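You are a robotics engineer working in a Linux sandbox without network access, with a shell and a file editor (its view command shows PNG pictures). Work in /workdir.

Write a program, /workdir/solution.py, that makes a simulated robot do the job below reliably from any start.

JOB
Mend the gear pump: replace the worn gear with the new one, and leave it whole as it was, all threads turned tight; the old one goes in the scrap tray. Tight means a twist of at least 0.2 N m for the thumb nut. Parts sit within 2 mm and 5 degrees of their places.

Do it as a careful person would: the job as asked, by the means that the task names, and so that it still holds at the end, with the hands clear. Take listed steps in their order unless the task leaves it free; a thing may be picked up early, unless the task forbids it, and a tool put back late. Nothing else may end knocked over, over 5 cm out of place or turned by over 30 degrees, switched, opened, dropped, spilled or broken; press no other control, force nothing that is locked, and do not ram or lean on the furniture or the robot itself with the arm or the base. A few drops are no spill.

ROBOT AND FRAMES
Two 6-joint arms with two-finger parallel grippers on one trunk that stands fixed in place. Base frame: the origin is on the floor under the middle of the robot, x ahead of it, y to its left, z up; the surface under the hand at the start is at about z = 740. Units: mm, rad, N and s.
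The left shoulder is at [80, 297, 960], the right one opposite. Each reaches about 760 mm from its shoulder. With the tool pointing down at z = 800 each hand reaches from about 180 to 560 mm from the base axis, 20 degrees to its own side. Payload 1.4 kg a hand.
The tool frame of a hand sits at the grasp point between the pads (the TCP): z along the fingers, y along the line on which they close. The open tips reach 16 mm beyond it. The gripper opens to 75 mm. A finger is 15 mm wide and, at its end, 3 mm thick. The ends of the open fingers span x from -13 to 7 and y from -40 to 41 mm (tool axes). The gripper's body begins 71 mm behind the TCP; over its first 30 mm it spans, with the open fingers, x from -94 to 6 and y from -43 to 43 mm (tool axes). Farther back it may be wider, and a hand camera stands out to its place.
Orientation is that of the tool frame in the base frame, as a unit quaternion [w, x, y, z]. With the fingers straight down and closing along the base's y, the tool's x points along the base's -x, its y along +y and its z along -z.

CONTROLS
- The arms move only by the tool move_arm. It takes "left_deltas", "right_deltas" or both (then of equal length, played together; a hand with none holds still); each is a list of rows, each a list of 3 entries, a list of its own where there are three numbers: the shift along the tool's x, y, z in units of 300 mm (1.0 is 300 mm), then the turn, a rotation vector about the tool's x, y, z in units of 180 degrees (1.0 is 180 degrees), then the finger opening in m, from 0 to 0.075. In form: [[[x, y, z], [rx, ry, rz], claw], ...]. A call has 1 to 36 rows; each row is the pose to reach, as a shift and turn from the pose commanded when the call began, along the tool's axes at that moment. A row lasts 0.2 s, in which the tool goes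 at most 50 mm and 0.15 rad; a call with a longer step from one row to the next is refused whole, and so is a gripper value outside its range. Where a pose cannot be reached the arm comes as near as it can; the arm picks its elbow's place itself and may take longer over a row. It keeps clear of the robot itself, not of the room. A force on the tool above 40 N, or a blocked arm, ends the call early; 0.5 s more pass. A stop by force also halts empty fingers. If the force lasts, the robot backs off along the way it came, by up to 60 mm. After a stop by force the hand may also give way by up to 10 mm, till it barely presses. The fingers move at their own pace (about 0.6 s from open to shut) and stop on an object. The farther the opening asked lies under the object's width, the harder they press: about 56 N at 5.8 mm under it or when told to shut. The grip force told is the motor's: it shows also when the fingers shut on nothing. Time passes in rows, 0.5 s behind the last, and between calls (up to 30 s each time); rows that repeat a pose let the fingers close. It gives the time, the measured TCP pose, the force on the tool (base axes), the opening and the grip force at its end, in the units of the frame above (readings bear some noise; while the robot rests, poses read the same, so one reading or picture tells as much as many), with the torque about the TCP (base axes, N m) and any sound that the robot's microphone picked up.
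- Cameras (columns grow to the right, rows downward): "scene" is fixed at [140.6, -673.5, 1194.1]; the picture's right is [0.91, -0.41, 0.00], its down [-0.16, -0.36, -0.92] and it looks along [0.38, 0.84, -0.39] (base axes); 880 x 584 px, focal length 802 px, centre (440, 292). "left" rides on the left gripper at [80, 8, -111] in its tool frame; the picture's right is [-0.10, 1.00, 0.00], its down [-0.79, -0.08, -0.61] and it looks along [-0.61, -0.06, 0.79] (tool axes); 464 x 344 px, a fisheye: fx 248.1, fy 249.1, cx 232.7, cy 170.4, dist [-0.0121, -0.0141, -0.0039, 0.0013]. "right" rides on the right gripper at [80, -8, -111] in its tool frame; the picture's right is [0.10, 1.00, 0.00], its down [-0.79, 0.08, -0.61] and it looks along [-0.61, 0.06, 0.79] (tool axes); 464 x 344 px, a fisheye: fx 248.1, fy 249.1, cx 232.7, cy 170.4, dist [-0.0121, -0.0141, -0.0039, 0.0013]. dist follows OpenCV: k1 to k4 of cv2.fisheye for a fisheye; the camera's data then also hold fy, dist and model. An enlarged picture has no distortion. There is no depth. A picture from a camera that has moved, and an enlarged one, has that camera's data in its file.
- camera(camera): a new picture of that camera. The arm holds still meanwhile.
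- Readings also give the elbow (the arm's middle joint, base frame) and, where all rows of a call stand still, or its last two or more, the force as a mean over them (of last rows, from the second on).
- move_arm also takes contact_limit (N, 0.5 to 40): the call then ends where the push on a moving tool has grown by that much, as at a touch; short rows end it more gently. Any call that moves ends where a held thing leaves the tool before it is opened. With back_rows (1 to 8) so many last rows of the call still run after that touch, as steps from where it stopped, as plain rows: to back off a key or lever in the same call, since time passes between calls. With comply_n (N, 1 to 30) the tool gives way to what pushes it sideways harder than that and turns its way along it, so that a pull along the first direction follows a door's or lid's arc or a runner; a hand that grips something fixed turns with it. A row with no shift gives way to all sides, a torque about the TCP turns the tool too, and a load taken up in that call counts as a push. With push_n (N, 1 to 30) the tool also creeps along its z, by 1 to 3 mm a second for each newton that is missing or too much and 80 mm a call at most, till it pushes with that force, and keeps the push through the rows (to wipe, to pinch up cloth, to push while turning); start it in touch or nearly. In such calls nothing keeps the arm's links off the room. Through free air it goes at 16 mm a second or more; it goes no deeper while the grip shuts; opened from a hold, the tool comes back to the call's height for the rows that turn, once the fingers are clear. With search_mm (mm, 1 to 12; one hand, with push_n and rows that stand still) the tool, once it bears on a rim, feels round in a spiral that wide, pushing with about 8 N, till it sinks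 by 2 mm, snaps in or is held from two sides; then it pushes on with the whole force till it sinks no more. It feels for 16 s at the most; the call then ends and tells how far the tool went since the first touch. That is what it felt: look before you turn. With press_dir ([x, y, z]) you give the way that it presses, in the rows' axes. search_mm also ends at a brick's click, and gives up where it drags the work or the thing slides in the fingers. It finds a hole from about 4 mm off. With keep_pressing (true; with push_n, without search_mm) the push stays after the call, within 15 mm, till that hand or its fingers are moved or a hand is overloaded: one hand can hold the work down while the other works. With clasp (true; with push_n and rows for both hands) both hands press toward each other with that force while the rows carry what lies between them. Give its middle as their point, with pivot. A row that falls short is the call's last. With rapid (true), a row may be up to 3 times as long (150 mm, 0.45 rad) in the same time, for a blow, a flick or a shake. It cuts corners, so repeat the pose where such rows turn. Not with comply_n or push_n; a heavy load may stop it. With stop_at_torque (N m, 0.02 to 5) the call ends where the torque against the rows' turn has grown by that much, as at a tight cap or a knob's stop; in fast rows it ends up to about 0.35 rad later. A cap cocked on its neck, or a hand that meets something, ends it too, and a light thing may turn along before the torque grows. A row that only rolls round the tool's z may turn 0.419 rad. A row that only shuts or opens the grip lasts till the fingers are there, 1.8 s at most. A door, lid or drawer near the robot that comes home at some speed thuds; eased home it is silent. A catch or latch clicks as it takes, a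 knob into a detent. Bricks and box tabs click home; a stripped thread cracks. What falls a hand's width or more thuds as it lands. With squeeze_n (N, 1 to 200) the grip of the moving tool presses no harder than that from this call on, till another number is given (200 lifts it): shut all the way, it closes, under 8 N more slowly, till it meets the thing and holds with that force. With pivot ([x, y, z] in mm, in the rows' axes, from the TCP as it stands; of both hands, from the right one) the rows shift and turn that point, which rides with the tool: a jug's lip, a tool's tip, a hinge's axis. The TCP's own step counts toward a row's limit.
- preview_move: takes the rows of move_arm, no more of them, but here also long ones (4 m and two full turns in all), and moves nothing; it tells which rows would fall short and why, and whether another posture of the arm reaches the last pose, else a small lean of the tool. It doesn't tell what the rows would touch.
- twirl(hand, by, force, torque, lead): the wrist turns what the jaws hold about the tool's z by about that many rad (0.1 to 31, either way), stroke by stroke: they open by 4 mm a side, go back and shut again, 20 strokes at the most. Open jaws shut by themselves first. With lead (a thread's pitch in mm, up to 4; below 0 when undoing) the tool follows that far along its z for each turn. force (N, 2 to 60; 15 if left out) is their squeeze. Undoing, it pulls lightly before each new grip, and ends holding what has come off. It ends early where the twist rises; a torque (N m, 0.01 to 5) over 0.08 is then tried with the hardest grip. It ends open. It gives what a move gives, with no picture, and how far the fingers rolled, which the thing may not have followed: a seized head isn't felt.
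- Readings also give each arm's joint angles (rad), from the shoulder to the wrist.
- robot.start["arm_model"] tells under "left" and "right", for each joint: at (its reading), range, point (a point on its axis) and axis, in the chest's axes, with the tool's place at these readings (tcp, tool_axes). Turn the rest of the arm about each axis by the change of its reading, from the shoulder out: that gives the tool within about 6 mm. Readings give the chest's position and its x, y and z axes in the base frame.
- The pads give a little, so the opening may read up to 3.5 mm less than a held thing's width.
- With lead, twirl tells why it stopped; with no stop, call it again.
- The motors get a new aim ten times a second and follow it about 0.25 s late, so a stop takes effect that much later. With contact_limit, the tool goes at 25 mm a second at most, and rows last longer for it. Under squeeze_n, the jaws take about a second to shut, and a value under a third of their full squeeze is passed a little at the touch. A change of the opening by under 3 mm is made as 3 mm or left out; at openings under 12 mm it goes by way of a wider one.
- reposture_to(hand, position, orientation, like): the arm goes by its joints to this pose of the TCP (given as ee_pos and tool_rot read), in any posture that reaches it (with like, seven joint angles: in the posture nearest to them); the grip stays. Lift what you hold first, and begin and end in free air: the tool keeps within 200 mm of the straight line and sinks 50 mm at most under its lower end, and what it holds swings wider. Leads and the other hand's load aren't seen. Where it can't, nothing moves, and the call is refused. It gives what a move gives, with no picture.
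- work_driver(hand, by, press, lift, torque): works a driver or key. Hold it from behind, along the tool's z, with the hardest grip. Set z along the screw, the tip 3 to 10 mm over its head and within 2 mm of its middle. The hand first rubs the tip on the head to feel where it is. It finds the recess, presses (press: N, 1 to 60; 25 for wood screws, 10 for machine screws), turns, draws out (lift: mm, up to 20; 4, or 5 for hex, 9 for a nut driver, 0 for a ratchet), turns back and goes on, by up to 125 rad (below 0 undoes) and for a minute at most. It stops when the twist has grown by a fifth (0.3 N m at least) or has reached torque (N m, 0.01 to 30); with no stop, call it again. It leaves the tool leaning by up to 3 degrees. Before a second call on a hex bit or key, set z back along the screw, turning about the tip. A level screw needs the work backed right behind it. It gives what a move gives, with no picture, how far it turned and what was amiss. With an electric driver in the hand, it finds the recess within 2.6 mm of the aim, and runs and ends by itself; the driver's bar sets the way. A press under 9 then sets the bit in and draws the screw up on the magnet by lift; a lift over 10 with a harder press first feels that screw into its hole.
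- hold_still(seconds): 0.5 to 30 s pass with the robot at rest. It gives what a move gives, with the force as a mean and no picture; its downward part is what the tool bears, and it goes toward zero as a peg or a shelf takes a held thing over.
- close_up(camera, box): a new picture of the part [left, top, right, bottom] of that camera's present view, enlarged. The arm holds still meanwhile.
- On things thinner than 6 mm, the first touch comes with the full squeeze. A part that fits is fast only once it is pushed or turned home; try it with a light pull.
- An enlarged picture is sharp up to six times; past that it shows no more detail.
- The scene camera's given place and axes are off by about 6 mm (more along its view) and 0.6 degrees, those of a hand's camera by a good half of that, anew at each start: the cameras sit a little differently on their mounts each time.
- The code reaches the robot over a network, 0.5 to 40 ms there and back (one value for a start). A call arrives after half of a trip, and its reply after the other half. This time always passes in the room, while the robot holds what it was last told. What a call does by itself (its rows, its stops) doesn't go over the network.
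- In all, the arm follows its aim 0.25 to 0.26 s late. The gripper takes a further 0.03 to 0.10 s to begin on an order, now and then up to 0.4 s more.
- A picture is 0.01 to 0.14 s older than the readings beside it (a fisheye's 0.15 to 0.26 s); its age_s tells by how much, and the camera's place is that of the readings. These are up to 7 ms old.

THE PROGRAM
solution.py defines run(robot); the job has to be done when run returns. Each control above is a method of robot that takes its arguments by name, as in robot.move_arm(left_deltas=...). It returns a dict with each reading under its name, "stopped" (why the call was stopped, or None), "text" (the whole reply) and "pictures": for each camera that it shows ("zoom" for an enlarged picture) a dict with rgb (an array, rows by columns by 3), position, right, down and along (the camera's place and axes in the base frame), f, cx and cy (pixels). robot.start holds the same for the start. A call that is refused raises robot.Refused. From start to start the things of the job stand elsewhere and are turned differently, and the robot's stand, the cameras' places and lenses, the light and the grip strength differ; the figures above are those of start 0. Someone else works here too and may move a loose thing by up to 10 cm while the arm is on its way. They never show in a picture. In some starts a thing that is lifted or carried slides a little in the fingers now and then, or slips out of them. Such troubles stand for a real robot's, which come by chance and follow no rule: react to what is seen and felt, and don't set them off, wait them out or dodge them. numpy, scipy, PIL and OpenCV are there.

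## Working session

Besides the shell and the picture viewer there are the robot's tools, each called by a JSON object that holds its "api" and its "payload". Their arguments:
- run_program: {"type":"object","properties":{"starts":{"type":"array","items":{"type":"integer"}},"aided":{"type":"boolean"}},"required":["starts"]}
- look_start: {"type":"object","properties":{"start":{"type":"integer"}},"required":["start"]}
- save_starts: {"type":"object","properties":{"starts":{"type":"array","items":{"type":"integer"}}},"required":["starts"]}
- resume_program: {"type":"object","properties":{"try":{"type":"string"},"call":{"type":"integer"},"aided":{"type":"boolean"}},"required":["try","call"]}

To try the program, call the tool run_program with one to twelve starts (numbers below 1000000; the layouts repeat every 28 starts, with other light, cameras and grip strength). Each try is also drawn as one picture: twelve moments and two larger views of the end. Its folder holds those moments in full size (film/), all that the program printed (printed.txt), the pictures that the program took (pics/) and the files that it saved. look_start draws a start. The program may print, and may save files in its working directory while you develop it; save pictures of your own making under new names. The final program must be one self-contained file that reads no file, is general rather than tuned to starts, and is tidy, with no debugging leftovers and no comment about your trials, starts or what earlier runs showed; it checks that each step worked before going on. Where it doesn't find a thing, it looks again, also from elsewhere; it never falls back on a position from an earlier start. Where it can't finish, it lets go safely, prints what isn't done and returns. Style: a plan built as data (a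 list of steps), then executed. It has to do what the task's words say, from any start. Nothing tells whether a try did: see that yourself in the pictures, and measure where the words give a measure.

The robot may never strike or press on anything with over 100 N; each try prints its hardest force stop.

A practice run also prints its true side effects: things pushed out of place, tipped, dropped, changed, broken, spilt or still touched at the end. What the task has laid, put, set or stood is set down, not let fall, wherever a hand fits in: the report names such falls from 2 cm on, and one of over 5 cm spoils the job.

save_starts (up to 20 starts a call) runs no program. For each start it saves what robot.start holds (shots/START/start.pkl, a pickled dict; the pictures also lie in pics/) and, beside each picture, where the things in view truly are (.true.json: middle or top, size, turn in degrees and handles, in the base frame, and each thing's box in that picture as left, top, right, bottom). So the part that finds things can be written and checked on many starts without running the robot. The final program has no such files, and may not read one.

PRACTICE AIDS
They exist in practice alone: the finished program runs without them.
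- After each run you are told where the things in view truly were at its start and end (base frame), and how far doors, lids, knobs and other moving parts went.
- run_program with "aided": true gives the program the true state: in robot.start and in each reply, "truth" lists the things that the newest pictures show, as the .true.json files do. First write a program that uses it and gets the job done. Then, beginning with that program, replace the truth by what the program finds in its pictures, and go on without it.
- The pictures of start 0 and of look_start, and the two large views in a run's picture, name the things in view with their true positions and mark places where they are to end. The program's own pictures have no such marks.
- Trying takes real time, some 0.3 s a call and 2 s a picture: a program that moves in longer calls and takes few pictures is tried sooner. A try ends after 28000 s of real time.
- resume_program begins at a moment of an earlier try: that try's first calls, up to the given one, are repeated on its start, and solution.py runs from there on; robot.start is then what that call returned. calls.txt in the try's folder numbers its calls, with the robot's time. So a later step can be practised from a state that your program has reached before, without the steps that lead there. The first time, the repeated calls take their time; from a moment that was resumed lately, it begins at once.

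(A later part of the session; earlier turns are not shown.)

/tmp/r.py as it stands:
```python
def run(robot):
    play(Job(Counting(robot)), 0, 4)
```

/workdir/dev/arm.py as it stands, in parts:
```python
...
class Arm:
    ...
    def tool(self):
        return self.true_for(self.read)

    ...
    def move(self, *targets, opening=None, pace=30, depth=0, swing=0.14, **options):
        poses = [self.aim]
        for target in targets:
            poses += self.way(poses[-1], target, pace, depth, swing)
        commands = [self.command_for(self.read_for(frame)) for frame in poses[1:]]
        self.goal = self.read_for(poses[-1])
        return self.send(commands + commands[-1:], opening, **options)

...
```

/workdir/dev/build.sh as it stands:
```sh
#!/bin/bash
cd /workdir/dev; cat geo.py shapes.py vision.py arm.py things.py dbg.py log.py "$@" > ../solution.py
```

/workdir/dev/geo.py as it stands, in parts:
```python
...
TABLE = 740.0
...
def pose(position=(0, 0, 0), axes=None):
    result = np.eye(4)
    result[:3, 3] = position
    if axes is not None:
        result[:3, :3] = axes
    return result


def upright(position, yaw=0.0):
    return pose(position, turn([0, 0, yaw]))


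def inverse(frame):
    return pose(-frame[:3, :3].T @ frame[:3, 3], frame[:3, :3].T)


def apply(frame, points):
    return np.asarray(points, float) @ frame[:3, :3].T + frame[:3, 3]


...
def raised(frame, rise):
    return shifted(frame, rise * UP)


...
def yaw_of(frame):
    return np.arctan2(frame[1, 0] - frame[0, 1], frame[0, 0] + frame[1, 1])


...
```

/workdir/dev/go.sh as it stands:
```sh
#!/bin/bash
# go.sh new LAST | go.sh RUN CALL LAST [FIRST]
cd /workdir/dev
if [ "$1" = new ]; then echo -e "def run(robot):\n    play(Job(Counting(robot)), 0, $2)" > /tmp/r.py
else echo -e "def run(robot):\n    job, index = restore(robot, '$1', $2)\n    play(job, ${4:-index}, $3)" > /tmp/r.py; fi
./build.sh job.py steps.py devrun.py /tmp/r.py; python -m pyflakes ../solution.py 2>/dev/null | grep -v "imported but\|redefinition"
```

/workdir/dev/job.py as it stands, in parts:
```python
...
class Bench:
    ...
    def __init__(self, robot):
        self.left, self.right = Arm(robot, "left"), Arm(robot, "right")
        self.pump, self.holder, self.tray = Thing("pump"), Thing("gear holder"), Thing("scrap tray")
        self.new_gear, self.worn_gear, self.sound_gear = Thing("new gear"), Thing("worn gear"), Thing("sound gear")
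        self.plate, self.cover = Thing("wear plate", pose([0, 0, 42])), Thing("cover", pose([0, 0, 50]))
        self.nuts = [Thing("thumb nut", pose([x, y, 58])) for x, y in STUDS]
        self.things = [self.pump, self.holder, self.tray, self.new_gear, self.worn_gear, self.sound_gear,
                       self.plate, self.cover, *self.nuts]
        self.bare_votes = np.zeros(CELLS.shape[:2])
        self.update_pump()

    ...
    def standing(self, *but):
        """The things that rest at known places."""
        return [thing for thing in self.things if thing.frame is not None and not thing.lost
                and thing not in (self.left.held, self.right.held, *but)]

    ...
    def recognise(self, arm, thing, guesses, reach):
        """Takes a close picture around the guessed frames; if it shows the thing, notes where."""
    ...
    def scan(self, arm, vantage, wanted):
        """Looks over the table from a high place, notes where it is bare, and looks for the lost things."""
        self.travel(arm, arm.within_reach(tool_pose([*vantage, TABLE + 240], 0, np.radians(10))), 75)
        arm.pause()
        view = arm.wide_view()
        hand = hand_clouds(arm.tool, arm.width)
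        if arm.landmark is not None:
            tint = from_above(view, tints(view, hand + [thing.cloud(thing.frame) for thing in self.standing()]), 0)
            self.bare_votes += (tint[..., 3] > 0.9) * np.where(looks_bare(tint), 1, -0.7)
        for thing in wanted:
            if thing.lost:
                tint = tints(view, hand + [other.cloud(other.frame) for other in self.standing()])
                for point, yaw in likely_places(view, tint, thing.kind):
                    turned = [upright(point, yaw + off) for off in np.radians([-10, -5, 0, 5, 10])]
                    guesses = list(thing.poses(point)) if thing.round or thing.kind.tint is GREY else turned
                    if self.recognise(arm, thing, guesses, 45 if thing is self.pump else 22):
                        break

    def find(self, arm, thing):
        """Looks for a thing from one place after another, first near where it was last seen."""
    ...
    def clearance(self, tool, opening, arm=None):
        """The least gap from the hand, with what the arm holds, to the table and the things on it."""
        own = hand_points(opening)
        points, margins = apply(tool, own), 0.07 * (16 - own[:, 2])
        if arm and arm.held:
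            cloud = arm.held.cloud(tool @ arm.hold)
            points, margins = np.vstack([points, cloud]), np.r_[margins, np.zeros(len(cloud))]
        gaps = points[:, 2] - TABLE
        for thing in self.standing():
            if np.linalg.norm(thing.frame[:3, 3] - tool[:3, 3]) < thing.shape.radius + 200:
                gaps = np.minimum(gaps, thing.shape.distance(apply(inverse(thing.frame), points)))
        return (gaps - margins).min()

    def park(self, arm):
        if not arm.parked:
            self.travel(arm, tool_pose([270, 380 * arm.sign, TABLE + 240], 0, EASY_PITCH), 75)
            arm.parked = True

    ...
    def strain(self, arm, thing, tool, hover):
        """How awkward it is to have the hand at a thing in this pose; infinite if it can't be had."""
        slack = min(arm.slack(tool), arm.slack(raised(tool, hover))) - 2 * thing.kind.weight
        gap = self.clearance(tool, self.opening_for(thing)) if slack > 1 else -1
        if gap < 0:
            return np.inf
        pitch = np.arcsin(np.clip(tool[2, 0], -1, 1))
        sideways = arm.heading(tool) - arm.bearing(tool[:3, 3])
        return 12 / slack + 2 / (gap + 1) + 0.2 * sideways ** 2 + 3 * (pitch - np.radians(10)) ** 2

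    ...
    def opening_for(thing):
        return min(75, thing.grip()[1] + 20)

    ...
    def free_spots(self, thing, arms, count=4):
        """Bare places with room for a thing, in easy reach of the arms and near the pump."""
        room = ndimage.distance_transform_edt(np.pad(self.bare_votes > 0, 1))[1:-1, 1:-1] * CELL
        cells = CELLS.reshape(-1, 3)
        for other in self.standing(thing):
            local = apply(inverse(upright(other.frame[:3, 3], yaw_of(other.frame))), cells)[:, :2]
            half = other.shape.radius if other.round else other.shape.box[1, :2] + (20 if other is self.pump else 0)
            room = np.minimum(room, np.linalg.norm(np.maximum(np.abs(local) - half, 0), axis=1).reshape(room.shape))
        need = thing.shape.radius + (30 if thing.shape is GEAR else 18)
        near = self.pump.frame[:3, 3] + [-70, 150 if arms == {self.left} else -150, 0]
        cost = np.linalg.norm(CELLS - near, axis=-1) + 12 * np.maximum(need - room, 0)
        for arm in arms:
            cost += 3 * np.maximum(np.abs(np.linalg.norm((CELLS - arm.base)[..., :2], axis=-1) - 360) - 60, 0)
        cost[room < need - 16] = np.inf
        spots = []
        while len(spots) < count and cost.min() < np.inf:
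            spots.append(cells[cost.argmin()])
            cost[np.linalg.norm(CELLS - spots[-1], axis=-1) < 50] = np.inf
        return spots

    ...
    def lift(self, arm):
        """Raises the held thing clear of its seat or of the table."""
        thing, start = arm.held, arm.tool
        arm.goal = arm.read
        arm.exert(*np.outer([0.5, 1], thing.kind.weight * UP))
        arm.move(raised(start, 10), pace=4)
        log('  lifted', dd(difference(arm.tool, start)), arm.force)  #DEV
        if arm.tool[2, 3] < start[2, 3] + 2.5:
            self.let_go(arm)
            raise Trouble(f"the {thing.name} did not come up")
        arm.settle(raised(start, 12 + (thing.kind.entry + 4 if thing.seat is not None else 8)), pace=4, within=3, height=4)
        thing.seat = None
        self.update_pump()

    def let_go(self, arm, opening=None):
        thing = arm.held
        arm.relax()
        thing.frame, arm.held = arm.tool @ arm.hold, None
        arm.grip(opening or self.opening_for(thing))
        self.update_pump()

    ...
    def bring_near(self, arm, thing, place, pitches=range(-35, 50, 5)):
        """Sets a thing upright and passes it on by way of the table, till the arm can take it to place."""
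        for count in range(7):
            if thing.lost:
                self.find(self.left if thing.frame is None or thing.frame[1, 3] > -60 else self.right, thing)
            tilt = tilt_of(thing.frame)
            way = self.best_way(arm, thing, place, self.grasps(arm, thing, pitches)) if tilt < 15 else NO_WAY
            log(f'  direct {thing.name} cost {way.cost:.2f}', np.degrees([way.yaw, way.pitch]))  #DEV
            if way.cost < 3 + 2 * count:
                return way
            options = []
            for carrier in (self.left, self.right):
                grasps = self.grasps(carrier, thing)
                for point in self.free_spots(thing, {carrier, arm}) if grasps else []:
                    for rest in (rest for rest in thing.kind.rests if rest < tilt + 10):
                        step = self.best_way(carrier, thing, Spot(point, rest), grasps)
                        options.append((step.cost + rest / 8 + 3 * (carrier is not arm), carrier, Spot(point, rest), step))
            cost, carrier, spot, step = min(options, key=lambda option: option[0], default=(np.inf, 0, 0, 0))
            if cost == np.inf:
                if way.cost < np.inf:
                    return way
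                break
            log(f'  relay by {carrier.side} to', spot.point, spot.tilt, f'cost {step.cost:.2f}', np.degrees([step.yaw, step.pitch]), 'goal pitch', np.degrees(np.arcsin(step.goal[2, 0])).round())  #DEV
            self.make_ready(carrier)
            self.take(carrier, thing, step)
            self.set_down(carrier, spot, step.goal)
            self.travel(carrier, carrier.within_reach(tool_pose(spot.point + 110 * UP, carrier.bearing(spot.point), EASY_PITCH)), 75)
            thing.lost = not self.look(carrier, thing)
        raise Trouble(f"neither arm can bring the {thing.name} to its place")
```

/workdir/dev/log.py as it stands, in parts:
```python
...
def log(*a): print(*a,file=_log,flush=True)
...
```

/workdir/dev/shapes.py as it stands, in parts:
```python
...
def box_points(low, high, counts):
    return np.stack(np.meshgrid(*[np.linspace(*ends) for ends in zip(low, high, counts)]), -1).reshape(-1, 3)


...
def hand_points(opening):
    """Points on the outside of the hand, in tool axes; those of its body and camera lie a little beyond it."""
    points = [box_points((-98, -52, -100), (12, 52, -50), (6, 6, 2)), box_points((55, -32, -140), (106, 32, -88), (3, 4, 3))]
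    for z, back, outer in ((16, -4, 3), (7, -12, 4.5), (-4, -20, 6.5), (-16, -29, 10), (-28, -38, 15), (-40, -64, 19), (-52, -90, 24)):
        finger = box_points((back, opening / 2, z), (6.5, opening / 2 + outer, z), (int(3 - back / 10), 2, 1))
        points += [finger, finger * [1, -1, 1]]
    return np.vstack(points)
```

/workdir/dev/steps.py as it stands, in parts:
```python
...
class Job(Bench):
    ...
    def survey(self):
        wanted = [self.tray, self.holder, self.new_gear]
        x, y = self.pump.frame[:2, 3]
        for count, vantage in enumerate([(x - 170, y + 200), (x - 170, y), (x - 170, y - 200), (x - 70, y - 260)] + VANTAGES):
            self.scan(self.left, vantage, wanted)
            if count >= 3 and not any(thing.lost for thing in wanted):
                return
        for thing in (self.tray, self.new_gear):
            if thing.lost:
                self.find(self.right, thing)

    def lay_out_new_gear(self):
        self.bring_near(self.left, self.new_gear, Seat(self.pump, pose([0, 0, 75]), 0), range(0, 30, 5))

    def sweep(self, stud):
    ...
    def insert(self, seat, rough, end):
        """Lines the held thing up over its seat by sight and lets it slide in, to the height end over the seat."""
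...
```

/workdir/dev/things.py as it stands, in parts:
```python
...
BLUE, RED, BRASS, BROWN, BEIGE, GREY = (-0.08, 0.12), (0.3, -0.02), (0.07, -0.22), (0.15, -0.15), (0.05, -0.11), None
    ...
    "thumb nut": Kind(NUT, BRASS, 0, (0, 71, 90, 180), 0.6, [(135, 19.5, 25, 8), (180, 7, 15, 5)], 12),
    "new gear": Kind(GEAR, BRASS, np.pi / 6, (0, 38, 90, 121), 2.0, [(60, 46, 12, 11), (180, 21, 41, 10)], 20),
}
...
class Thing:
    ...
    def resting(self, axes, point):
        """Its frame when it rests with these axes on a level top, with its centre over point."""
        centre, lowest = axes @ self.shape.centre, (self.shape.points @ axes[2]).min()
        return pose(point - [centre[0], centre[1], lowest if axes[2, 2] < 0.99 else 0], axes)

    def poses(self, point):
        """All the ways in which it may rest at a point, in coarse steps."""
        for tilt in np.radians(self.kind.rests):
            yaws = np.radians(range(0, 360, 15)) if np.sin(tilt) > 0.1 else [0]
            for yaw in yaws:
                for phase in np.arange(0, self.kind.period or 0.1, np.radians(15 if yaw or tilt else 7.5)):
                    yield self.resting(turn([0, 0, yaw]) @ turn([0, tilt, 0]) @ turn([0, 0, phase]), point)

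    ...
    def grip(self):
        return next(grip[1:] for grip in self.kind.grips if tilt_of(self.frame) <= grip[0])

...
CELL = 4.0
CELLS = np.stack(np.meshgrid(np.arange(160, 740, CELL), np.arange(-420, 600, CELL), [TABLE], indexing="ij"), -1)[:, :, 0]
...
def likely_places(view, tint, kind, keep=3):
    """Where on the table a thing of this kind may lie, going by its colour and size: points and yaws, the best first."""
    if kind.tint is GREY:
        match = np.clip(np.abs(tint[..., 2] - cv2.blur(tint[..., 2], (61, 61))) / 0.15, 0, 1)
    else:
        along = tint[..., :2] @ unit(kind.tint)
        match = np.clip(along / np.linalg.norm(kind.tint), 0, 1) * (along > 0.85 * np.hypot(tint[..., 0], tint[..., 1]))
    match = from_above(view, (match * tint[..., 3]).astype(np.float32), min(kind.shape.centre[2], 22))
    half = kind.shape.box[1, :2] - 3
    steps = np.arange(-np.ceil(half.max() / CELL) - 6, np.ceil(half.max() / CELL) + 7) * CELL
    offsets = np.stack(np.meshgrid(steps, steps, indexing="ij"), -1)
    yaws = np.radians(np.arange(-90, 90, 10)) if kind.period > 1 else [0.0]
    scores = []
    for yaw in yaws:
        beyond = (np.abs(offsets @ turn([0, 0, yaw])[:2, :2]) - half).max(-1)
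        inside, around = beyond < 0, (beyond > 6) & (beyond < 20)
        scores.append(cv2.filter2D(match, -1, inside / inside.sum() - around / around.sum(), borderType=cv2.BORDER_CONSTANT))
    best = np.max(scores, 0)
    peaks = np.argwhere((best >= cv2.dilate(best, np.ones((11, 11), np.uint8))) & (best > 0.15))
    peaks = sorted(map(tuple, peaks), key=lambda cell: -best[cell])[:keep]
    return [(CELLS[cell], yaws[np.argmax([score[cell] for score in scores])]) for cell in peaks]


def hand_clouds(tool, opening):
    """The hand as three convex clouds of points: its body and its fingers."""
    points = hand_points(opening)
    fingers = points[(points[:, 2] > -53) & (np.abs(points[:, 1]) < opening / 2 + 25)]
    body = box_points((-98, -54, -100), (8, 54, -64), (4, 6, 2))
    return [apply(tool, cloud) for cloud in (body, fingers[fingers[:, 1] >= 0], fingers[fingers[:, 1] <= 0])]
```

View /tmp/m.png

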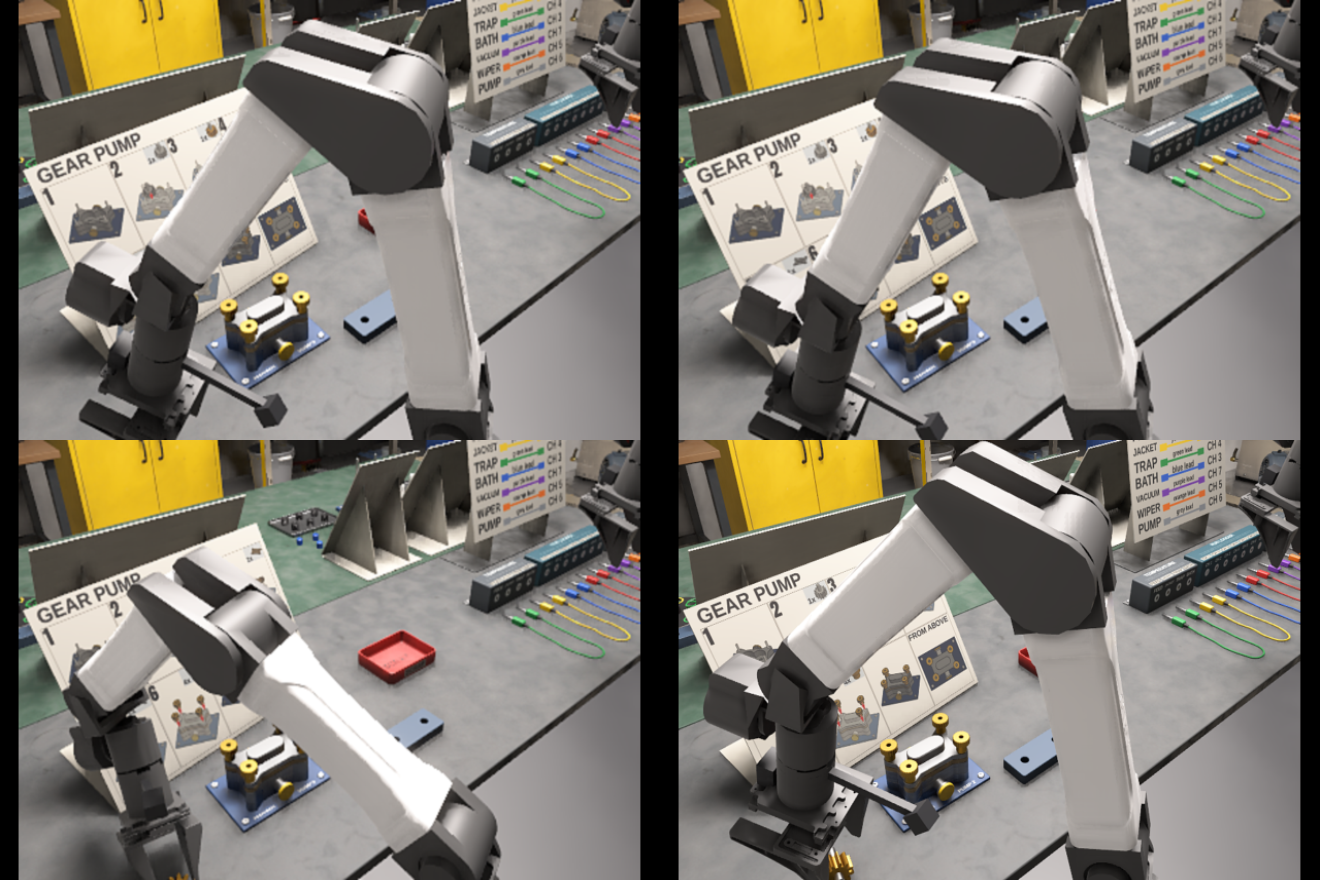

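```bash
cd /workdir/dev; cat > ed.py <<'E'
def sub(f,*pairs):
    p='/workdir/dev/'+f;s=open(p).read()
    for a,b in zip(pairs[::2],pairs[1::2]):
        assert s.count(a)==1,(f,s.count(a),a)
        s=s.replace(a,b)
    open(p,'w').write(s)
def between(f,a,b,new):
    p='/workdir/dev/'+f;s=open(p).read();assert s.count(a)==1,(f,s.count(a),a);i=s.index(a);j=s.index(b,i+1) if b else len(s)
    open(p,'w').write(s[:i]+new+s[j:])
E
python - <<'E'
import sys;sys.path.insert(0,'/workdir/dev')
from ed import *
sub('things.py',"return pose(point - [centre[0]","return pose(np.asarray(point) - [centre[0]",
 "points and yaws, the best first","the best points first",
 "    return [(CELLS[cell], yaws[np.argmax([score[cell] for score in scores])]) for cell in peaks]","    return [CELLS[cell] for cell in peaks]",
 "(0, 38, 90, 121), 2.0,","(0, 38, 90, 123), 2.3,")
sub('shapes.py',"box_points((55, -32, -140), (106, 32, -88), (3, 4, 3))]","box_points((55, -32, -140), (106, 32, -88), (3, 4, 3)),\n              box_points((-88, -48, -220), (0, 48, -130), (3, 3, 3))]")
sub('things.py',"fingers = points[(points[:, 2] > -53) &","fingers = points[(points[:, 2] > -53) &")
sub('job.py','''                for point, yaw in likely_places(view, tint, thing.kind):
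                    turned = [upright(point, yaw + off) for off in np.radians([-10, -5, 0, 5, 10])]
                    guesses = list(thing.poses(point)) if thing.round or thing.kind.tint is GREY else turned
                    if self.recognise(arm, thing, guesses, 45 if thing is self.pump else 22):
''','''                for point in likely_places(view, tint, thing.kind):
                    if self.recognise(arm, thing, list(thing.poses(point)), 20 + thing.shape.radius / 5):
''',
"        pitch = np.arcsin(np.clip(tool[2, 0], -1, 1))","        pitch = -np.arcsin(np.clip(tool[2, 0], -1, 1))",
"np.degrees(np.arcsin(step.goal[2, 0])).round()","-np.degrees(np.arcsin(step.goal[2, 0])).round()",
"        arm.grip(opening or self.opening_for(thing))\n","        arm.grip(arm.width + 20)\n","def let_go(self, arm, opening=None):","def let_go(self, arm):",
"        arm.move(raised(start, 10), pace=4)","        arm.move(raised(start, 16), pace=4)",
"        if arm.tool[2, 3] < start[2, 3] + 2.5:","        if arm.tool[2, 3] < start[2, 3] + 3:",
"        self.bare_votes = np.zeros(CELLS.shape[:2])\n","        self.bare_votes, self.clutter = np.zeros((2, *CELLS.shape[:2]))\n",
"        gaps = points[:, 2] - TABLE\n","""        heights = ndimage.map_coordinates(self.clutter, ((points - CELLS[0, 0])[:, :2] / CELL).T, order=1, mode="nearest")
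        gaps = points[:, 2] - TABLE - heights
""",
'''    def park(self, arm):''','''    def room_beside(self, things):
        """How far each cell of the table lies from these things."""
        room = np.full(CELLS.shape[:2], np.inf)
        for thing in things:
            middle = apply(thing.frame, thing.shape.centre)
            local = apply(inverse(upright(middle, yaw_of(thing.frame))), CELLS)[..., :2]
            half = thing.shape.radius * 0.8 if thing.round else thing.shape.box[1, :2] + 20 * (thing is self.pump)
            room = np.minimum(room, np.linalg.norm(np.maximum(np.abs(local) - half, 0), axis=-1))
        return room

    def note_clutter(self):
        """Takes all else that stands beside and behind the pump for a steep hill, to be kept clear of."""
        other = (self.bare_votes < 0) & (self.room_beside(self.standing()) > 20) & (CELLS[..., 0] > self.pump.frame[0, 3])
        other = cv2.morphologyEx(other.astype(np.uint8), cv2.MORPH_CLOSE, np.ones((7, 7), np.uint8))
        self.clutter = np.minimum(1.9 * CELL * np.maximum(ndimage.distance_transform_edt(other) - 2, 0), 200)

    def park(self, arm):''')
between('job.py',"        cells = CELLS.reshape(-1, 3)\n        for other in self.standing(thing):","        need = ","        room = np.minimum(room, self.room_beside(self.standing(thing)))\n")
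sub('job.py',"spots.append(cells[cost.argmin()])","spots.append(CELLS.reshape(-1, 3)[cost.argmin()])")
sub('steps.py','''                return
        for thing in (self.tray, self.new_gear):
            if thing.lost:
                self.find(self.right, thing)
''','''                break
        for thing in (self.tray, self.new_gear):
            if thing.lost:
                self.find(self.right, thing)
        self.note_clutter()
        Image.fromarray(np.uint8(np.dstack([self.clutter, (self.bare_votes > 0) * 120, self.clutter * 0]))[::-1, ::-1]).save('map.png')  #DEV
''')
E
./go.sh new 19; cat > /workdir/dev/show.sh <<'E'
#!/bin/bash
# show.sh RUNDIR FROMSTEP [pattern to drop]
awk -v s="STEP $2 " 'index($0,s)==1{f=1} f' /workdir/runs/$1/log.txt | grep -v "${3:-settle\|MARK}" | cut -c1-${4:-170}
E
chmod +x show.sh
```

```text
(no output)
```

{"api": "run_program", "payload": {"starts": [0,7]}}

```text
start 0: the program ran to its end; ended at 1704 s after 888 calls; force stops 0; side effects: none; picture: runs/018_start0/film.png
truly, at the start (base frame, mm): new gear middle [500.0, 56.0, 768.0], turned -120.0 degrees; beige wear plate middle [438.0, 230.0, 786.0], turned -90.0 degrees; pump cover middle [438.0, 230.0, 801.0], turned -90.0 degrees; thumb nut middle [411.0, 276.0, 810.0], turned -90.0 degrees; thumb nut middle [465.0, 276.0, 810.0], turned -90.0 degrees; thumb nut middle [411.0, 184.0, 810.0], turned -90.0 degrees; thumb nut middle [465.0, 184.0, 810.0], turned -90.0 degrees; scrap top [538.0, -150.0, 744.0], turned -90.0 degrees; gear holder middle [418.0, 10.0, 749.0], turned -90.0 degrees; scrap tray middle [538.0, -150.0, 754.0], turned -90.0 degrees; leaflet middle [685.0, 147.0, 873.0], turned -90.0 degrees
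truly, at the end (base frame, mm): new gear middle [438.0, 212.0, 778.0], turned -104.0 degrees; beige wear plate middle [438.0, 230.0, 786.0], turned -90.0 degrees; pump cover middle [438.0, 230.0, 801.0], turned -90.0 degrees; thumb nut middle [411.0, 276.0, 810.0], turned -92.0 degrees; thumb nut middle [465.0, 276.0, 810.0], turned -90.0 degrees; thumb nut middle [411.0, 184.0, 810.0], turned -71.0 degrees; thumb nut middle [453.0, 372.0, 752.0], turned -143.0 degrees; worn gear middle [538.0, -150.0, 772.0], turned -136.0 degrees; scrap top [538.0, -150.0, 744.0], turned -90.0 degrees; gear holder middle [418.0, 10.0, 749.0], turned -90.0 degrees; green lead middle [359.0, -488.0, 743.0]; leaflet middle [685.0, 147.0, 873.0], turned -90.0 degrees; green plug middle [477.0, -462.0, 747.0], turned -90.0 degrees; green plug middle [477.0, -514.0, 747.0], turned -90.0 degrees; yellow plug middle [474.0, -566.0, 747.0], turned -90.0 degrees; scrap tray middle [538.0, -150.0, 754.0], turned -90.0 degrees

start 7: the program ran to its end; ended at 1786 s after 958 calls; force stops 0; side effects: none; picture: runs/018_start7/film.png
truly, at the start (base frame, mm): new gear middle [288.0, 190.0, 759.0], turned 2.0 degrees; beige wear plate middle [438.0, 280.0, 786.0], turned -90.0 degrees; pump cover middle [438.0, 280.0, 801.0], turned -90.0 degrees; thumb nut middle [411.0, 326.0, 810.0], turned -90.0 degrees; thumb nut middle [465.0, 326.0, 810.0], turned -90.0 degrees; thumb nut middle [411.0, 234.0, 810.0], turned -90.0 degrees; thumb nut middle [465.0, 234.0, 810.0], turned -90.0 degrees; scrap top [538.0, -100.0, 744.0], turned -90.0 degrees; gear holder middle [368.0, 74.0, 749.0], turned -89.0 degrees; leaflet middle [650.0, 286.0, 873.0], turned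 -82.0 degrees; scrap tray middle [538.0, -100.0, 754.0], turned -90.0 degrees
truly, at the end (base frame, mm): new gear middle [438.0, 262.0, 778.0], turned 166.0 degrees; beige wear plate middle [438.0, 280.0, 786.0], turned -90.0 degrees; pump cover middle [438.0, 280.0, 801.0], turned -90.0 degrees; thumb nut middle [411.0, 326.0, 810.0], turned -78.0 degrees; thumb nut middle [465.0, 326.0, 810.0], turned -74.0 degrees; thumb nut middle [411.0, 234.0, 810.0], turned -93.0 degrees; thumb nut middle [396.0, 527.0, 752.0], turned -131.0 degrees; worn gear middle [538.0, -100.0, 772.0], turned -104.0 degrees; scrap top [538.0, -100.0, 744.0], turned -90.0 degrees; gear holder middle [368.0, 74.0, 749.0], turned -89.0 degrees; leaflet middle [650.0, 286.0, 873.0], turned -82.0 degrees; green lead middle [359.0, -438.0, 743.0]; green plug middle [477.0, -412.0, 747.0], turned -90.0 degrees; green plug middle [477.0, -464.0, 747.0], turned -90.0 degrees; yellow plug middle [474.0, -516.0, 747.0], turned -90.0 degrees; scrap tray middle [538.0, -100.0, 754.0], turned -90.0 degrees
```

```bash
cd /workdir; dev/show.sh 018_start0 4 'settle\|MARK\|closed on thumb\|sight 0' | awk '/STEP 5/{s=1} /STEP 8/{s=0} !s' | head -150
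```

```text
STEP 4 take off thumb nut 1 call 41 t 53.6
sweep [  15.   -113.21  106.79]
  stroke z 58.6 rose 0.5 [ 0.1 -0.8 -0.4 -0.2 -0.3 -0.5] [-2.   0.3  0.4] [-0.02  0.3   0.  ]
  stroke z 59.2 rose 1.1 [ 0.2  0.4 -2.4 -0.4  0.  -0.1] [-3.7 -0.3 -0.7] [ 0.09 -0.25 -0.1 ]
  stroke z 59.8 rose 0.4 [-0.4  0.  -1.5 -0.1  0.  -0.5] [-2.8 -0.1  1.5] [ 0.07 -0.22 -0.01]
  stroke z 60.4 rose -0.1 [-0.5 -0.5 -2.1 -0.1 -0.  -0.2] [-7.8 -0.4 -0.3] [ 0.   -0.39 -0.04]
  stroke z 61.1 rose 0.5 [-0.1 -0.3 -1.9 -0.4  0.  -0.3] [-3.   0.8  0. ] [ 0.04 -0.28 -0.03]
  stroke z 61.7 rose 1.2 [-0.4 -0.3 -1.2  0.1 -0.1 -0.2] [-3.8  0.3 -3.5] [-0.02 -0.26 -0.09]
  stroke z 62.3 rose 1.7 [-0.  -1.1 -1.  -0.2 -0.3 -0.3] [ 2.3  0.7 -3.6] [ 0.    0.16 -0.09]
  stroke z 62.9 rose 1.4 [ 0.2 -0.9 -1.6 -0.3 -0.1 -0.2] [-0.5  0.4 -3.6] [-0.04 -0.11 -0.03]
  stroke z 63.5 rose 1.7 [-0.2 -0.7 -0.7 -0.4 -0.1 -0.5] [-5.7  1.1 -2.8] [ 0.03 -0.07 -0.08]
  stroke z 64.1 rose 8.0 [ 4.1  0.   5.3  0.1 -1.1 -0.3] [-2.9  1.2  1.2] [ 0.05  0.02 -0.05]
  held thumb nut 0.77 110 moved [ 0.4  0.1 -1.4 -0.1 -2.   0.5] tilt 2.6 w 24.4
  down [ 2.   0.   1.1  0.  -0.2 -0. ] [-0.6 -0.3  0.2]
STEP 8 take off the cover call 269 t 708.0
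  way 1.525984965763906 [-90.13  10.  ] [384. 524. 740.]
  closed on cover w 25.9 F [-1.8  1.2  0.7] [-0.05  0.2   0.  ]
  lifted [-0.6  0.7 11.   0.2  0.   0.2] [-0.4 -0.2 -6. ]
  held cover 0.71 242 moved [-1.1  0.   1.3  0.9 -1.  -0.3] tilt 1.5 w 25.9
  down [ 1.   0.4  0.9  0.2 -0.2 -0.1] [-2.8 -0.4  2.4]
STEP 9 take off the wear plate call 294 t 738.5
  way 1.4878883251579746 [-90.07  10.  ] [308.  76. 740.]
  closed on wear plate w 54.9 F [-2.6  0.  -0.2] [-0.07 -0.03  0.01]
  lifted [-0.2 -0.4 10.3  0.1  0.4 -0. ] [ 0.5  0.6 -2.8]
  held wear plate 0.74 284 moved [-0.3 -0.1  0.6  0.4 -0.1 -0.2] tilt 0.8 w 54.9
  down [-0.1 -1.5  0.7 -0.3 -0.3  0.2] [-0.1  0.2  3.4]
STEP 10 tell the worn gear from the sound one call 319 t 769.2
  bore (0, -18) 0.61 216 phase 30.0 brown 0.09
  bore (0, 18) 0.62 217 phase 14.8 brown 0.71
STEP 11 take out the worn gear call 323 t 774.0
  way 0.7092178217933562 [-15.01  15.  ] [308. -64. 740.]
  closed on worn gear w 11.2 F [ 0.6 -0.1  1.3] [0.02 0.03 0.02]
  lifted [ 0.  -0.1 11.9  0.  -0.  -0. ] [ 2.  -0.6 -2.5]
  held worn gear 0.66 202 moved [-0.2 -0.7 -0.6  1.5  0.2  0.6] tilt 1.6 w 11.2
  down [-0.2  0.   4.6 -0.3  0.  -0.1] [0.2 0.  6.7]
STEP 12 put the worn gear in the scrap tray call 348 t 802.0
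  look scrap tray True 0.66 330/330 at [ 538.78 -148.58  742.9 ] tilt 1 yaw 86
  direct worn gear cost 0.86 [30.02 15.  ]
  look worn gear True 0.55 278/278 at [304.22 -58.12 740.1 ] tilt 1 yaw 150
  look worn gear True 0.60 278/279 at [304.12 -58.08 740.06] tilt 1 yaw 149
  closed on worn gear w 11.2 F [-0.1 -0.9 -0.1] [0.06 0.   0.04]
  lifted [-1.7 -1.4 11.2 -0.3  0.  -0.1] [-0.5 -0.3 -3. ]
  held worn gear 0.62 206 moved [ 0.1 -0.1 -0.5 -0.1 -0.8 -0.2] tilt 1.1 w 11.2
  down [-0.   0.2 -1.7  0.   0.2  0.1] [3.6 1.2 2.5]
  look worn gear True 0.67 265/268 at [ 538.26 -146.54  743.83] tilt 2 yaw 135
STEP 13 fit the new gear call 393 t 852.2
  bore [  0. -18.] 0.63 217 phase 29.6 brown 0.09
  direct new gear cost 1.18 [-30.02  15.  ]
  look new gear True 0.69 282/281 at [498.48  54.72 742.78] tilt 1 yaw 29
  look new gear True 0.73 281/281 at [499.21  55.97 743.22] tilt 2 yaw 29
  closed on new gear w 11.1 F [ 1.5 -1.3 -0.1] [0.05 0.05 0.01]
  lifted [-2.2  1.2  7.7  0.3  0.9  0. ] [-0.3  0.  -1.7]
  held new gear 0.71 205 moved [-0.4  0.2  0.2  0.1  1.1  0.8] tilt 1.2 w 11.1
  line up [ -0.3   1.7 -70.8  -0.   -1.2   1.4]
  held new gear 0.70 203 moved [ 0.5 -0.4 -0.4  1.   0.5  0.1] tilt 1.0 w 11.1
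  line up [  1.3  -0.5 -22.6   0.7  -0.8   0.4]
  held new gear 0.70 202 moved [-0.8  0.7  0.3 -2.1 -1.5 -1.4] tilt 1.8 w 11.1
  line up [ -0.4  -1.1 -22.6  -1.1   1.5  -1.9]
  held new gear 0.70 204 moved [ 0.3 -0.1 -0.2  0.9  0.6  1. ] tilt 0.5 w 11.1
  line up [  0.1   1.6 -25.6   0.3  -0.3   1.3]
  lowered to 14 height 20.0 [ 1.7 -0.4  5.9 -0.3 -0.7  0.3] [-0.2 -0.6  0.4]
  pressed 0 height 20.1 [ 1.7 -0.5  6.  -0.2 -0.7  0.3] [ 4.  -0.6  0.8]
  pressed 1.5 height 20.1 [ 3.3  0.2  6.  -0.2 -0.9  0.5] [ 1.5 -0.6  1.4]
  pressed 2.5 height 19.7 [ 4.4  0.3  5.6 -0.2 -1.2  0.6] [-1.8 -0.3  0.4]
  pressed 3.5 height 19.8 [ 4.8  0.2  5.7 -0.1 -1.4  0.6] [1.7 0.5 0.9]
  held new gear 0.70 204 moved [ 0.  -0.3  0.   0.6 -0.  -0.1] tilt 0.4 w 11.1
  line up [  0.6  -2.1 -22.7   0.3  -0.2  -0.6]
  held new gear 0.69 204 moved [ 0.1 -0.   0.1  0.1  0.4  0.3] tilt 0.3 w 11.1
  line up [ -0.6  -0.3 -24.5  -0.2  -0.2   0.1]
  lowered to 14 height 19.8 [ 3.1 -0.9  5.7 -0.  -0.7 -0. ] [ 1.3  0.6 -0.4]
  pressed 0 height 19.5 [ 3.  -0.9  5.4 -0.  -0.7 -0. ] [ 2.2 -0.1  2.2]
  pressed 1.5 height 19.5 [ 2.9 -1.9  5.5 -0.3 -0.8 -0. ] [-0.2 -0.3  1.5]
  pressed 2.5 height 19.3 [ 5.1  0.2  5.2  0.2 -1.4  0. ] [-4.   0.5  0.3]
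  pressed 3.5 height 19.5 [ 5.8 -0.8  5.4 -0.1 -1.3  0.1] [ 0.5 -0.8  1.1]
  held new gear 0.70 202 moved [-0.4  0.4 -0.  -1.4 -0.9 -1.2] tilt 1.7 w 11.1
  line up [  0.   -1.  -24.2  -1.1   1.3  -1.7]
  held new gear 0.69 202 moved [ 0.2 -0.2 -0.   1.   0.4  0.9] tilt 0.9 w 11.1
  line up [  0.    1.4 -24.2   0.6  -0.6   1.3]
  held new gear 0.70 205 moved [ 0.2 -0.1 -0.2  0.2  0.  -0.1] tilt 0.8 w 11.1
  line up [  1.1   0.3 -22.9   0.4  -0.6  -0.2]
  held new gear 0.69 204 moved [-0.1  0.   0.3  0.1  0.1  0.2] tilt 0.2 w 11.1
  line up [ -0.   -1.1 -23.7   0.1  -0.1  -0.1]
  lowered to 14 height 20.1 [ 2.5 -1.3  6.1 -0.1 -0.7  0.1] [-0.2 -0.1 -1.4]
  pressed 0 height 19.5 [ 2.  -1.5  5.5  0.1 -0.8  0.1] [-1.8  1.5 -0.5]
  pressed 1.5 height 19.5 [ 3.1 -2.3  5.5 -0.2 -1.1  0.1] [ 4.4 -0.6  1.9]
  pressed 2.5 height 19.4 [ 4.3 -0.1  5.4  0.4 -1.3  0.1] [-4.3  1.6 -0.6]
  pressed 3.5 height 19.3 [ 2.9 -1.   5.3  0.2 -1.   0. ] [-1.9 -0.4  1.8]
  held new gear 0.70 199 moved [-0.3  0.4  0.  -1.4 -0.7 -1.1] tilt 1.4 w 11.1
  line up [  1.   -0.6 -24.1  -1.2   0.8  -1.6]
  held new gear 0.69 203 moved [ 0.2 -0.1 -0.1  0.3  0.3  0.3] tilt 0.6 w 11.1
  line up [  1.1   0.7 -23.4   0.2  -0.6   0.7]
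  held new gear 0.69 204 moved [ 0.  -0.3 -0.2  0.8 -0.1  0.6] tilt 0.9 w 11.1
  line up [  0.8  -0.6 -23.5   0.7  -0.6   0.9]
  held new gear 0.68 204 moved [ 0.2 -0.1  0.3  0.4  0.7  0.3] tilt 1.1 w 11.1
  line up [  0.4  -0.9 -22.7   0.2  -1.1   0.4]
  lowered to 14 height 19.0 [ 0.8 -0.6  5.  -0.3 -0.6 -0. ] [-0.4  0.9 -1.3]
  pressed 0 height 15.2 [-0.8 -0.4  1.2  0.2 -0.3 -0.1] [-0.9  1.2 -1.1]
  lowered to 6 height 9.9 [ 0.1 -0.3  3.9  0.2 -0.4 -0.1] [ 0.2  0.1 -1.4]
  pressed 0 height 7.1 [-0.5  0.4  1.1 -0.1 -0.4 -0. ] [ 0.9  1.  -0.2]
  lowered to 0 height 3.6 [ 0.  -0.2  3.6  0.1 -0.3  0. ] [-0.1 -0.6 -1.6]
  pressed 0 height 1.3 [-0.1  0.4  1.3 -0.  -0.3 -0. ] [-0.3 -0.1 -1.3]
  home -0.4
  seated new gear 0.64 207 [-0.4  0.4 -0.   0.4  1.4  0.6]
STEP 14 put the wear plate back call 542 t 996.2
  direct wear plate cost 1.49 [-44.86  10.  ]
  look wear plate True 0.81 331/331 at [306.52  71.39 740.92] tilt 1 yaw -136
  look wear plate True 0.80 330/330 at [306.53  70.95 740.65] tilt 1 yaw -136
  closed on wear plate w 55.0 F [ 1.6 -0.6  1.7] [0.04 0.06 0.01]
  lifted [-2.7  1.1 10.7  0.4  0.6 -0.2] [-0.1  0.3 -1.9]
  held wear plate 0.74 284 moved [-0.1  0.  -0.   0.1  0.3  0. ] tilt 1.6 w 54.9
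  line up [  0.    1.4 -40.4  -1.3   0.9   0.2]
  held wear plate 0.76 284 moved [-0.1 -0.   0.  -0.  -0.   0. ] tilt 0.4 w 54.9
  line up [ -0.1   0.3 -32.7  -0.4   0.1  -0.1]
  lowered to 22 height 25.2 [ 0.9  0.5  3.2 -0.  -0.2 -0.2] [ 0.2 -0.5 -0.1]
  pressed 0 height 21.7 [ 0.1  0.3 -0.3 -0.3  0.2 -0.2] [ 2.9 -0.4  0.4]
  lowered to 14 height 15.8 [ 0.5 -0.2  1.8 -0.3  0.1 -0.4] [0.2 0.4 0.6]
  lowered to 0 height 2.2 [ 1.   0.   2.2 -0.3 -0.  -0.3] [ 0.6  0.  -0.1]
  pressed 0 height -0.2 [ 0.  -0.1 -0.2 -0.3 -0.  -0.3] [-0.1 -0.1  1.6]
  home -0.5
  seated wear plate 0.69 273 [-0.3  0.1 -0.3 -0.3 -0.  -0.3]
STEP 15 put the cover back call 581 t 1036.9
  direct cover cost 1.54 [29.91 10.  ]
  look cover True 0.63 382/385 at [385.36 523.98 741.23] tilt 2 yaw -60
  look cover True 0.62 383/384 at [386.06 523.1  741.55] tilt 2 yaw -60
  closed on cover w 25.9 F [-0.2 -0.4  1.3] [ 0.05  0.13 -0.02]
  lifted [-1.2 -0.8  8.7 -0.4  0.6 -0. ] [-1.  -0.2 -6.4]
  held cover 0.68 266 moved [-0.2 -1.   4.1  0.9 -2.4 -0.4] tilt 2.4 w 25.8
  line up [ -2.7   1.3 -29.4   2.4   0.1  -0.6]
  held cover 0.67 267 moved [-0.1 -0.1  0.1  0.1 -0.1  0. ] tilt 0.2 w 25.8
  line up [  0.2   0.6 -24.7   0.2  -0.    0.3]
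  lowered to 14 height 16.3 [ 0.4 -0.1  2.3 -0.2 -0.1  0.1] [ 0.   0.  -4.3]
  pressed 0 height 12.4 [-0.7 -0.6 -1.6 -0.2  0.1  0. ] [-2.7  1.9 -2.6]
  lowered to 6 height 8.0 [ 0.3 -0.7  2.  -0.2  0.   0. ] [-0.1  0.5 -4.1]
  pressed 0 height 4.8 [-0.9 -0.7 -1.2 -0.1  0.   0. ] [ 0.7 -0.1 -4.9]
  lowered to 0 height 1.4 [ 0.4 -0.5  1.4 -0.2 -0.   0. ] [ 0.2 -0.2 -3.6]
  home -0.6
  seated cover 0.51 333 [-0.1  0.1 -0.3  0.2 -0.4 -0.1]
STEP 16 screw on thumb nut 1 call 621 t 1081.3
  direct thumb nut cost 0.67 [30.02 15.  ]
  look thumb nut True 0.81 139/138 at [370.33 379.65 740.55] tilt 1 yaw -52
  look thumb nut True 0.81 142/141 at [370.27 378.4  740.45] tilt 1 yaw -54
  lifted [-4.1 -1.1 11.3  0.   0.8 -0.1] [ 0.1  0.3 -1.6]
  held thumb nut 0.77 116 moved [-0.1 -0.6 -0.   1.5 -0.3 -1.4] tilt 1.9 w 24.9
  line up [ -3.5  -2.3 -24.2  -1.1   1.5  -0. ]
  held thumb nut 0.76 113 moved [-0.  -0.1 -0.   0.2 -0.2 -0.1] tilt 0.1 w 24.9
  line up [ -0.4   1.8 -16.    0.    0.1   0. ]
  held thumb nut 0.76 112 moved [ 0.1  0.  -0.1 -0.1 -0.1  0.3] tilt 0.3 w 24.9
  line up [ -0.4   0.1 -16.1   0.   -0.3   0. ]
  lowered to 6.0 height 7.3 [ 1.5 -1.1  1.3 -0.4 -0.6  0.2] [ 0.9 -0.3  1. ]
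  stroke z 63.4 sank 1.3 tool 832.0 [ 1.5  2.  -0.   0.1 -0.9  0.8] [-0.3 -0.1  2.3] [0.07 0.57 0.06] None
```

```bash
cd /workdir; dev/show.sh 018_start0 16 'settle\|MARK\|closed on thumb\|sight 0\|held\|look' 150 | head -90; cat runs/018_start0/printed.txt | tail -5 | cut -c1-300
```

```text
STEP 16 screw on thumb nut 1 call 621 t 1081.3
  direct thumb nut cost 0.67 [30.02 15.  ]
  lifted [-4.1 -1.1 11.3  0.   0.8 -0.1] [ 0.1  0.3 -1.6]
  line up [ -3.5  -2.3 -24.2  -1.1   1.5  -0. ]
  line up [ -0.4   1.8 -16.    0.    0.1   0. ]
  line up [ -0.4   0.1 -16.1   0.   -0.3   0. ]
  lowered to 6.0 height 7.3 [ 1.5 -1.1  1.3 -0.4 -0.6  0.2] [ 0.9 -0.3  1. ]
  stroke z 63.4 sank 1.3 tool 832.0 [ 1.5  2.  -0.   0.1 -0.9  0.8] [-0.3 -0.1  2.3] [0.07 0.57 0.06] None
  pull rose 0.7 [-3.6 -0.5 -5.4]
  back 0.0
  stroke z 62.8 sank 1.1 tool 830.0 [-0.4 -1.6 -1.4 -1.  -0.   0.9] [-1.1 -0.3  2.3] [0.05 0.41 0.08] None
  pull rose 0.8 [-4.6 -1.4 -4.9]
  back -0.2
  stroke z 62.2 sank 1.0 tool 830.4 [ 0.3 -2.6 -0.4 -1.  -0.3  0.6] [ 4.  -0.1  2.1] [-0.06  0.08  0.04] None
  pull rose 0.5 [-7.4  0.  -3.5]
  back 0.1
  stroke z 61.6 sank 1.3 tool 828.2 [-0.4 -2.2 -2.  -1.3 -0.1  0.8] [-1.  -0.9  1.1] [0.02 0.34 0.06] None
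  stroke z 61.0 sank 1.0 tool 828.0 [-0.6 -2.1 -1.6 -1.1  0.3  0.7] [-1.5 -0.3  1.3] [-0.05  0.15  0.08] None
  stroke z 60.3 sank 1.3 tool 827.5 [-0.4 -2.4 -1.5 -1.  -0.1  0.6] [-2.4 -0.7  1.4] [-0.06  0.06  0.05] None
  stroke z 59.7 sank 1.0 tool 828.2 [-0.3 -2.1 -0.2 -1.1 -0.3  0.9] [-0.2  0.   3. ] [0.01 0.46 0.03] None
  stroke z 59.1 sank 1.2 tool 827.2 [-0.1 -1.8 -0.6 -0.8 -0.1  0.9] [-1.1 -0.1  3.5] [0.03 0.39 0.07] None
  stroke z 58.5 sank 1.2 tool 825.3 [-0.8 -3.3 -1.9 -1.3  0.1  0.4] [-2.8 -0.1  1.3] [-0.2  -0.13  0.04] None
   STOP left stopped in row 28 (left hand): the torque grew by the amount asked; the commanded pose is now the measured one
  stroke z 57.9 sank 0.8 tool 824.7 [0. 0. 0. 0. 0. 0.] [0.5 0.  0.2] [-0.1   0.05 -0.06] stopped in row 28 (left hand): the torque grew by the amount
  seated thumb nut 0.76 96 [ 0.4  0.3  0.1  0.   1.3 -0. ]
STEP 17 screw on thumb nut 3 call 709 t 1269.6
  direct thumb nut cost 0.70 [30.02 15.  ]
  lifted [-4.  -2.3 10.7 -0.4  0.7 -0. ] [-0.6  0.3 -2.3]
  line up [ -4.1  -3.8 -31.8   0.2  -0.1   0. ]
  line up [ -0.1   0.3 -15.7   0.4   0.7  -0. ]
  lowered to 6.0 height 7.1 [ 0.4 -1.2  1.2 -0.4 -0.2  0.1] [-0.9  0.4  1.2]
  stroke z 63.4 sank 1.2 tool 832.4 [ 0.7  1.7  0.4  0.9 -0.5  0.3] [-3.   1.8  2.8] [-0.25 -0.35  0.04] None
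  pull rose 0.6 [-2.7  1.2 -3.4]
  back -0.2
  stroke z 62.8 sank 1.4 tool 828.7 [-0.4  0.4 -2.7  0.5 -0.2  0.2] [-2.4  1.2  2.2] [-0.1  -0.13  0.06] None
  pull rose 0.8 [-2.1  1.5 -5.4]
  back 0.2
  stroke z 62.2 sank 1.5 tool 828.8 [-0.2  0.4 -2.   0.6 -0.4  0.5] [-5.9  2.6  2.3] [-0.19 -0.35  0.  ] None
  pull rose 0.7 [-8.3  2.2 -1.7]
  back 0.6
  stroke z 61.6 sank 1.5 tool 828.4 [-0.5  0.2 -1.8  0.5 -0.5  0.5] [-1.5  1.1  2.4] [-0.04 -0.01  0.07] None
  stroke z 61.0 sank 1.3 tool 827.2 [-0.7  0.2 -2.4  0.3 -0.3  0.4] [-1.8  1.6  1.4] [0.05 0.13 0.06] None
  stroke z 60.3 sank 1.2 tool 826.7 [-0.1  0.8 -2.3  0.6 -0.3  0.5] [-1.3  0.1  2.9] [-0.01 -0.05  0.02] None
  stroke z 59.7 sank 1.1 tool 826.7 [ 0.1  1.3 -1.7  0.6 -0.3  0.4] [-0.7  0.7  1.2] [0.09 0.25 0.02] None
  stroke z 59.1 sank 1.1 tool 826.1 [-0.6  0.3 -1.7  0.4 -0.5  0.6] [-2.1  0.6  2.6] [0.05 0.16 0.05] None
  stroke z 58.5 sank 1.2 tool 825.0 [ 0.1  0.2 -2.1  0.5 -0.2  0.1] [3.2 0.3 1.5] [-0.2  -0.12  0.02] None
   STOP left stopped in row 27 (left hand): the torque grew by the amount asked; the commanded pose is now the measured one
  stroke z 57.9 sank 0.9 tool 825.5 [0. 0. 0. 0. 0. 0.] [ 0.4  0.3 -0.4] [-0.04 -0.08 -0.12] stopped in row 27 (left hand): the torque grew by the amo
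  seated thumb nut 0.76 119 [ 3.1 -0.9  1.5 -0.1 -2.7 -0.1]
  seated thumb nut 0.80 100 [ 1.2 -2.5  1.7 -0.5  0.4 -0.2]
  seated thumb nut 0.74 136 [ 1.8  1.4  1.7  0.2 -2.   0.2]
STEP 18 screw on thumb nut 2 call 798 t 1483.6
  direct thumb nut cost 0.59 [30.02 15.  ]
  lifted [-2.2 -0.6 11.4  0.1  0.1  0.1] [ 0.8 -0.4 -1.7]
  line up [ -4.2  -4.7 -29.1   0.1   0.6  -0. ]
  line up [  0.4   0.6 -15.6   0.2  -0.1  -0. ]
  lowered to 6.0 height 7.2 [ 0.5 -1.5  1.3 -0.3  0.3 -0.1] [ 0.5 -0.5  0.3]
  stroke z 63.4 sank 1.2 tool 832.9 [0.  0.1 0.9 0.3 0.1 0.3] [-3.2  0.5  3.4] [-0.09 -0.39  0.04] None
  pull rose 0.5 [-6.7  0.5 -2.7]
  back -0.0
  stroke z 62.8 sank 1.1 tool 830.6 [ 0.2  0.3 -0.8  0.3  0.1  0.3] [-2.  -0.9  2.6] [ 0.08 -0.04  0.06] None
  pull rose 0.7 [ 0.  -0.5 -2.1]
  back 0.1
  stroke z 62.2 sank 0.7 tool 830.1 [ 0.3  0.2 -0.7  0.3  0.   0.4] [-0.8  0.6  2.4] [-0.06 -0.11  0.05] None
  pull rose 0.7 [-3.1 -0.9 -4.2]
  back -0.1
  stroke z 61.6 sank 1.3 tool 829.0 [-0.   0.2 -1.2  0.3  0.1  0.4] [-1.5  0.5  2.3] [ 0.06 -0.18  0.03] None
  stroke z 60.9 sank 0.9 tool 828.5 [ 0.1  0.7 -1.1  0.4 -0.   0.4] [-1.4  0.9  1.7] [0.02 0.02 0.01] None
  stroke z 60.3 sank 0.6 tool 828.5 [ 0.4  1.1 -0.4  0.4  0.1  0.3] [ 1.9 -0.5  2.7] [ 0.08 -0.15  0.06] None
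  stroke z 59.7 sank 1.0 tool 827.6 [-0.2  0.6 -0.7  0.3  0.1  0.3] [-1.3 -1.1  2.9] [0.11 0.15 0.05] None
  stroke z 59.1 sank 1.0 tool 826.8 [-0.4  0.1 -0.9  0.3  0.1  0.2] [-2.5  0.7  2.5] [ 0.01 -0.26  0.03] None
  stroke z 58.5 sank 1.1 tool 826.8 [-0.1  0.6 -0.3  0.5  0.   0.4] [-4.5 -1.   2.9] [ 0.01 -0.12  0.09] None
   STOP left stopped in row 28 (left hand): the torque grew by the amount asked; the commanded pose is now the measured one
  stroke z 57.9 sank 0.7 tool 826.1 [0. 0. 0. 0. 0. 0.] [2.5 0.2 1.4] [-0.09 -0.2  -0.09] stopped in row 28 (left hand): the torque grew by the amount
  seated thumb nut 0.68 126 [ 2.7  0.6  1.7  0.  -1.2  0. ]
  seated thumb nut 0.77 143 [ 2.5 -3.3  2.6 -2.7 -1.9  0.2]
  seated thumb nut 0.83 64 [ 0.7  1.6  1.5 -1.2  0.9  0.2]
```

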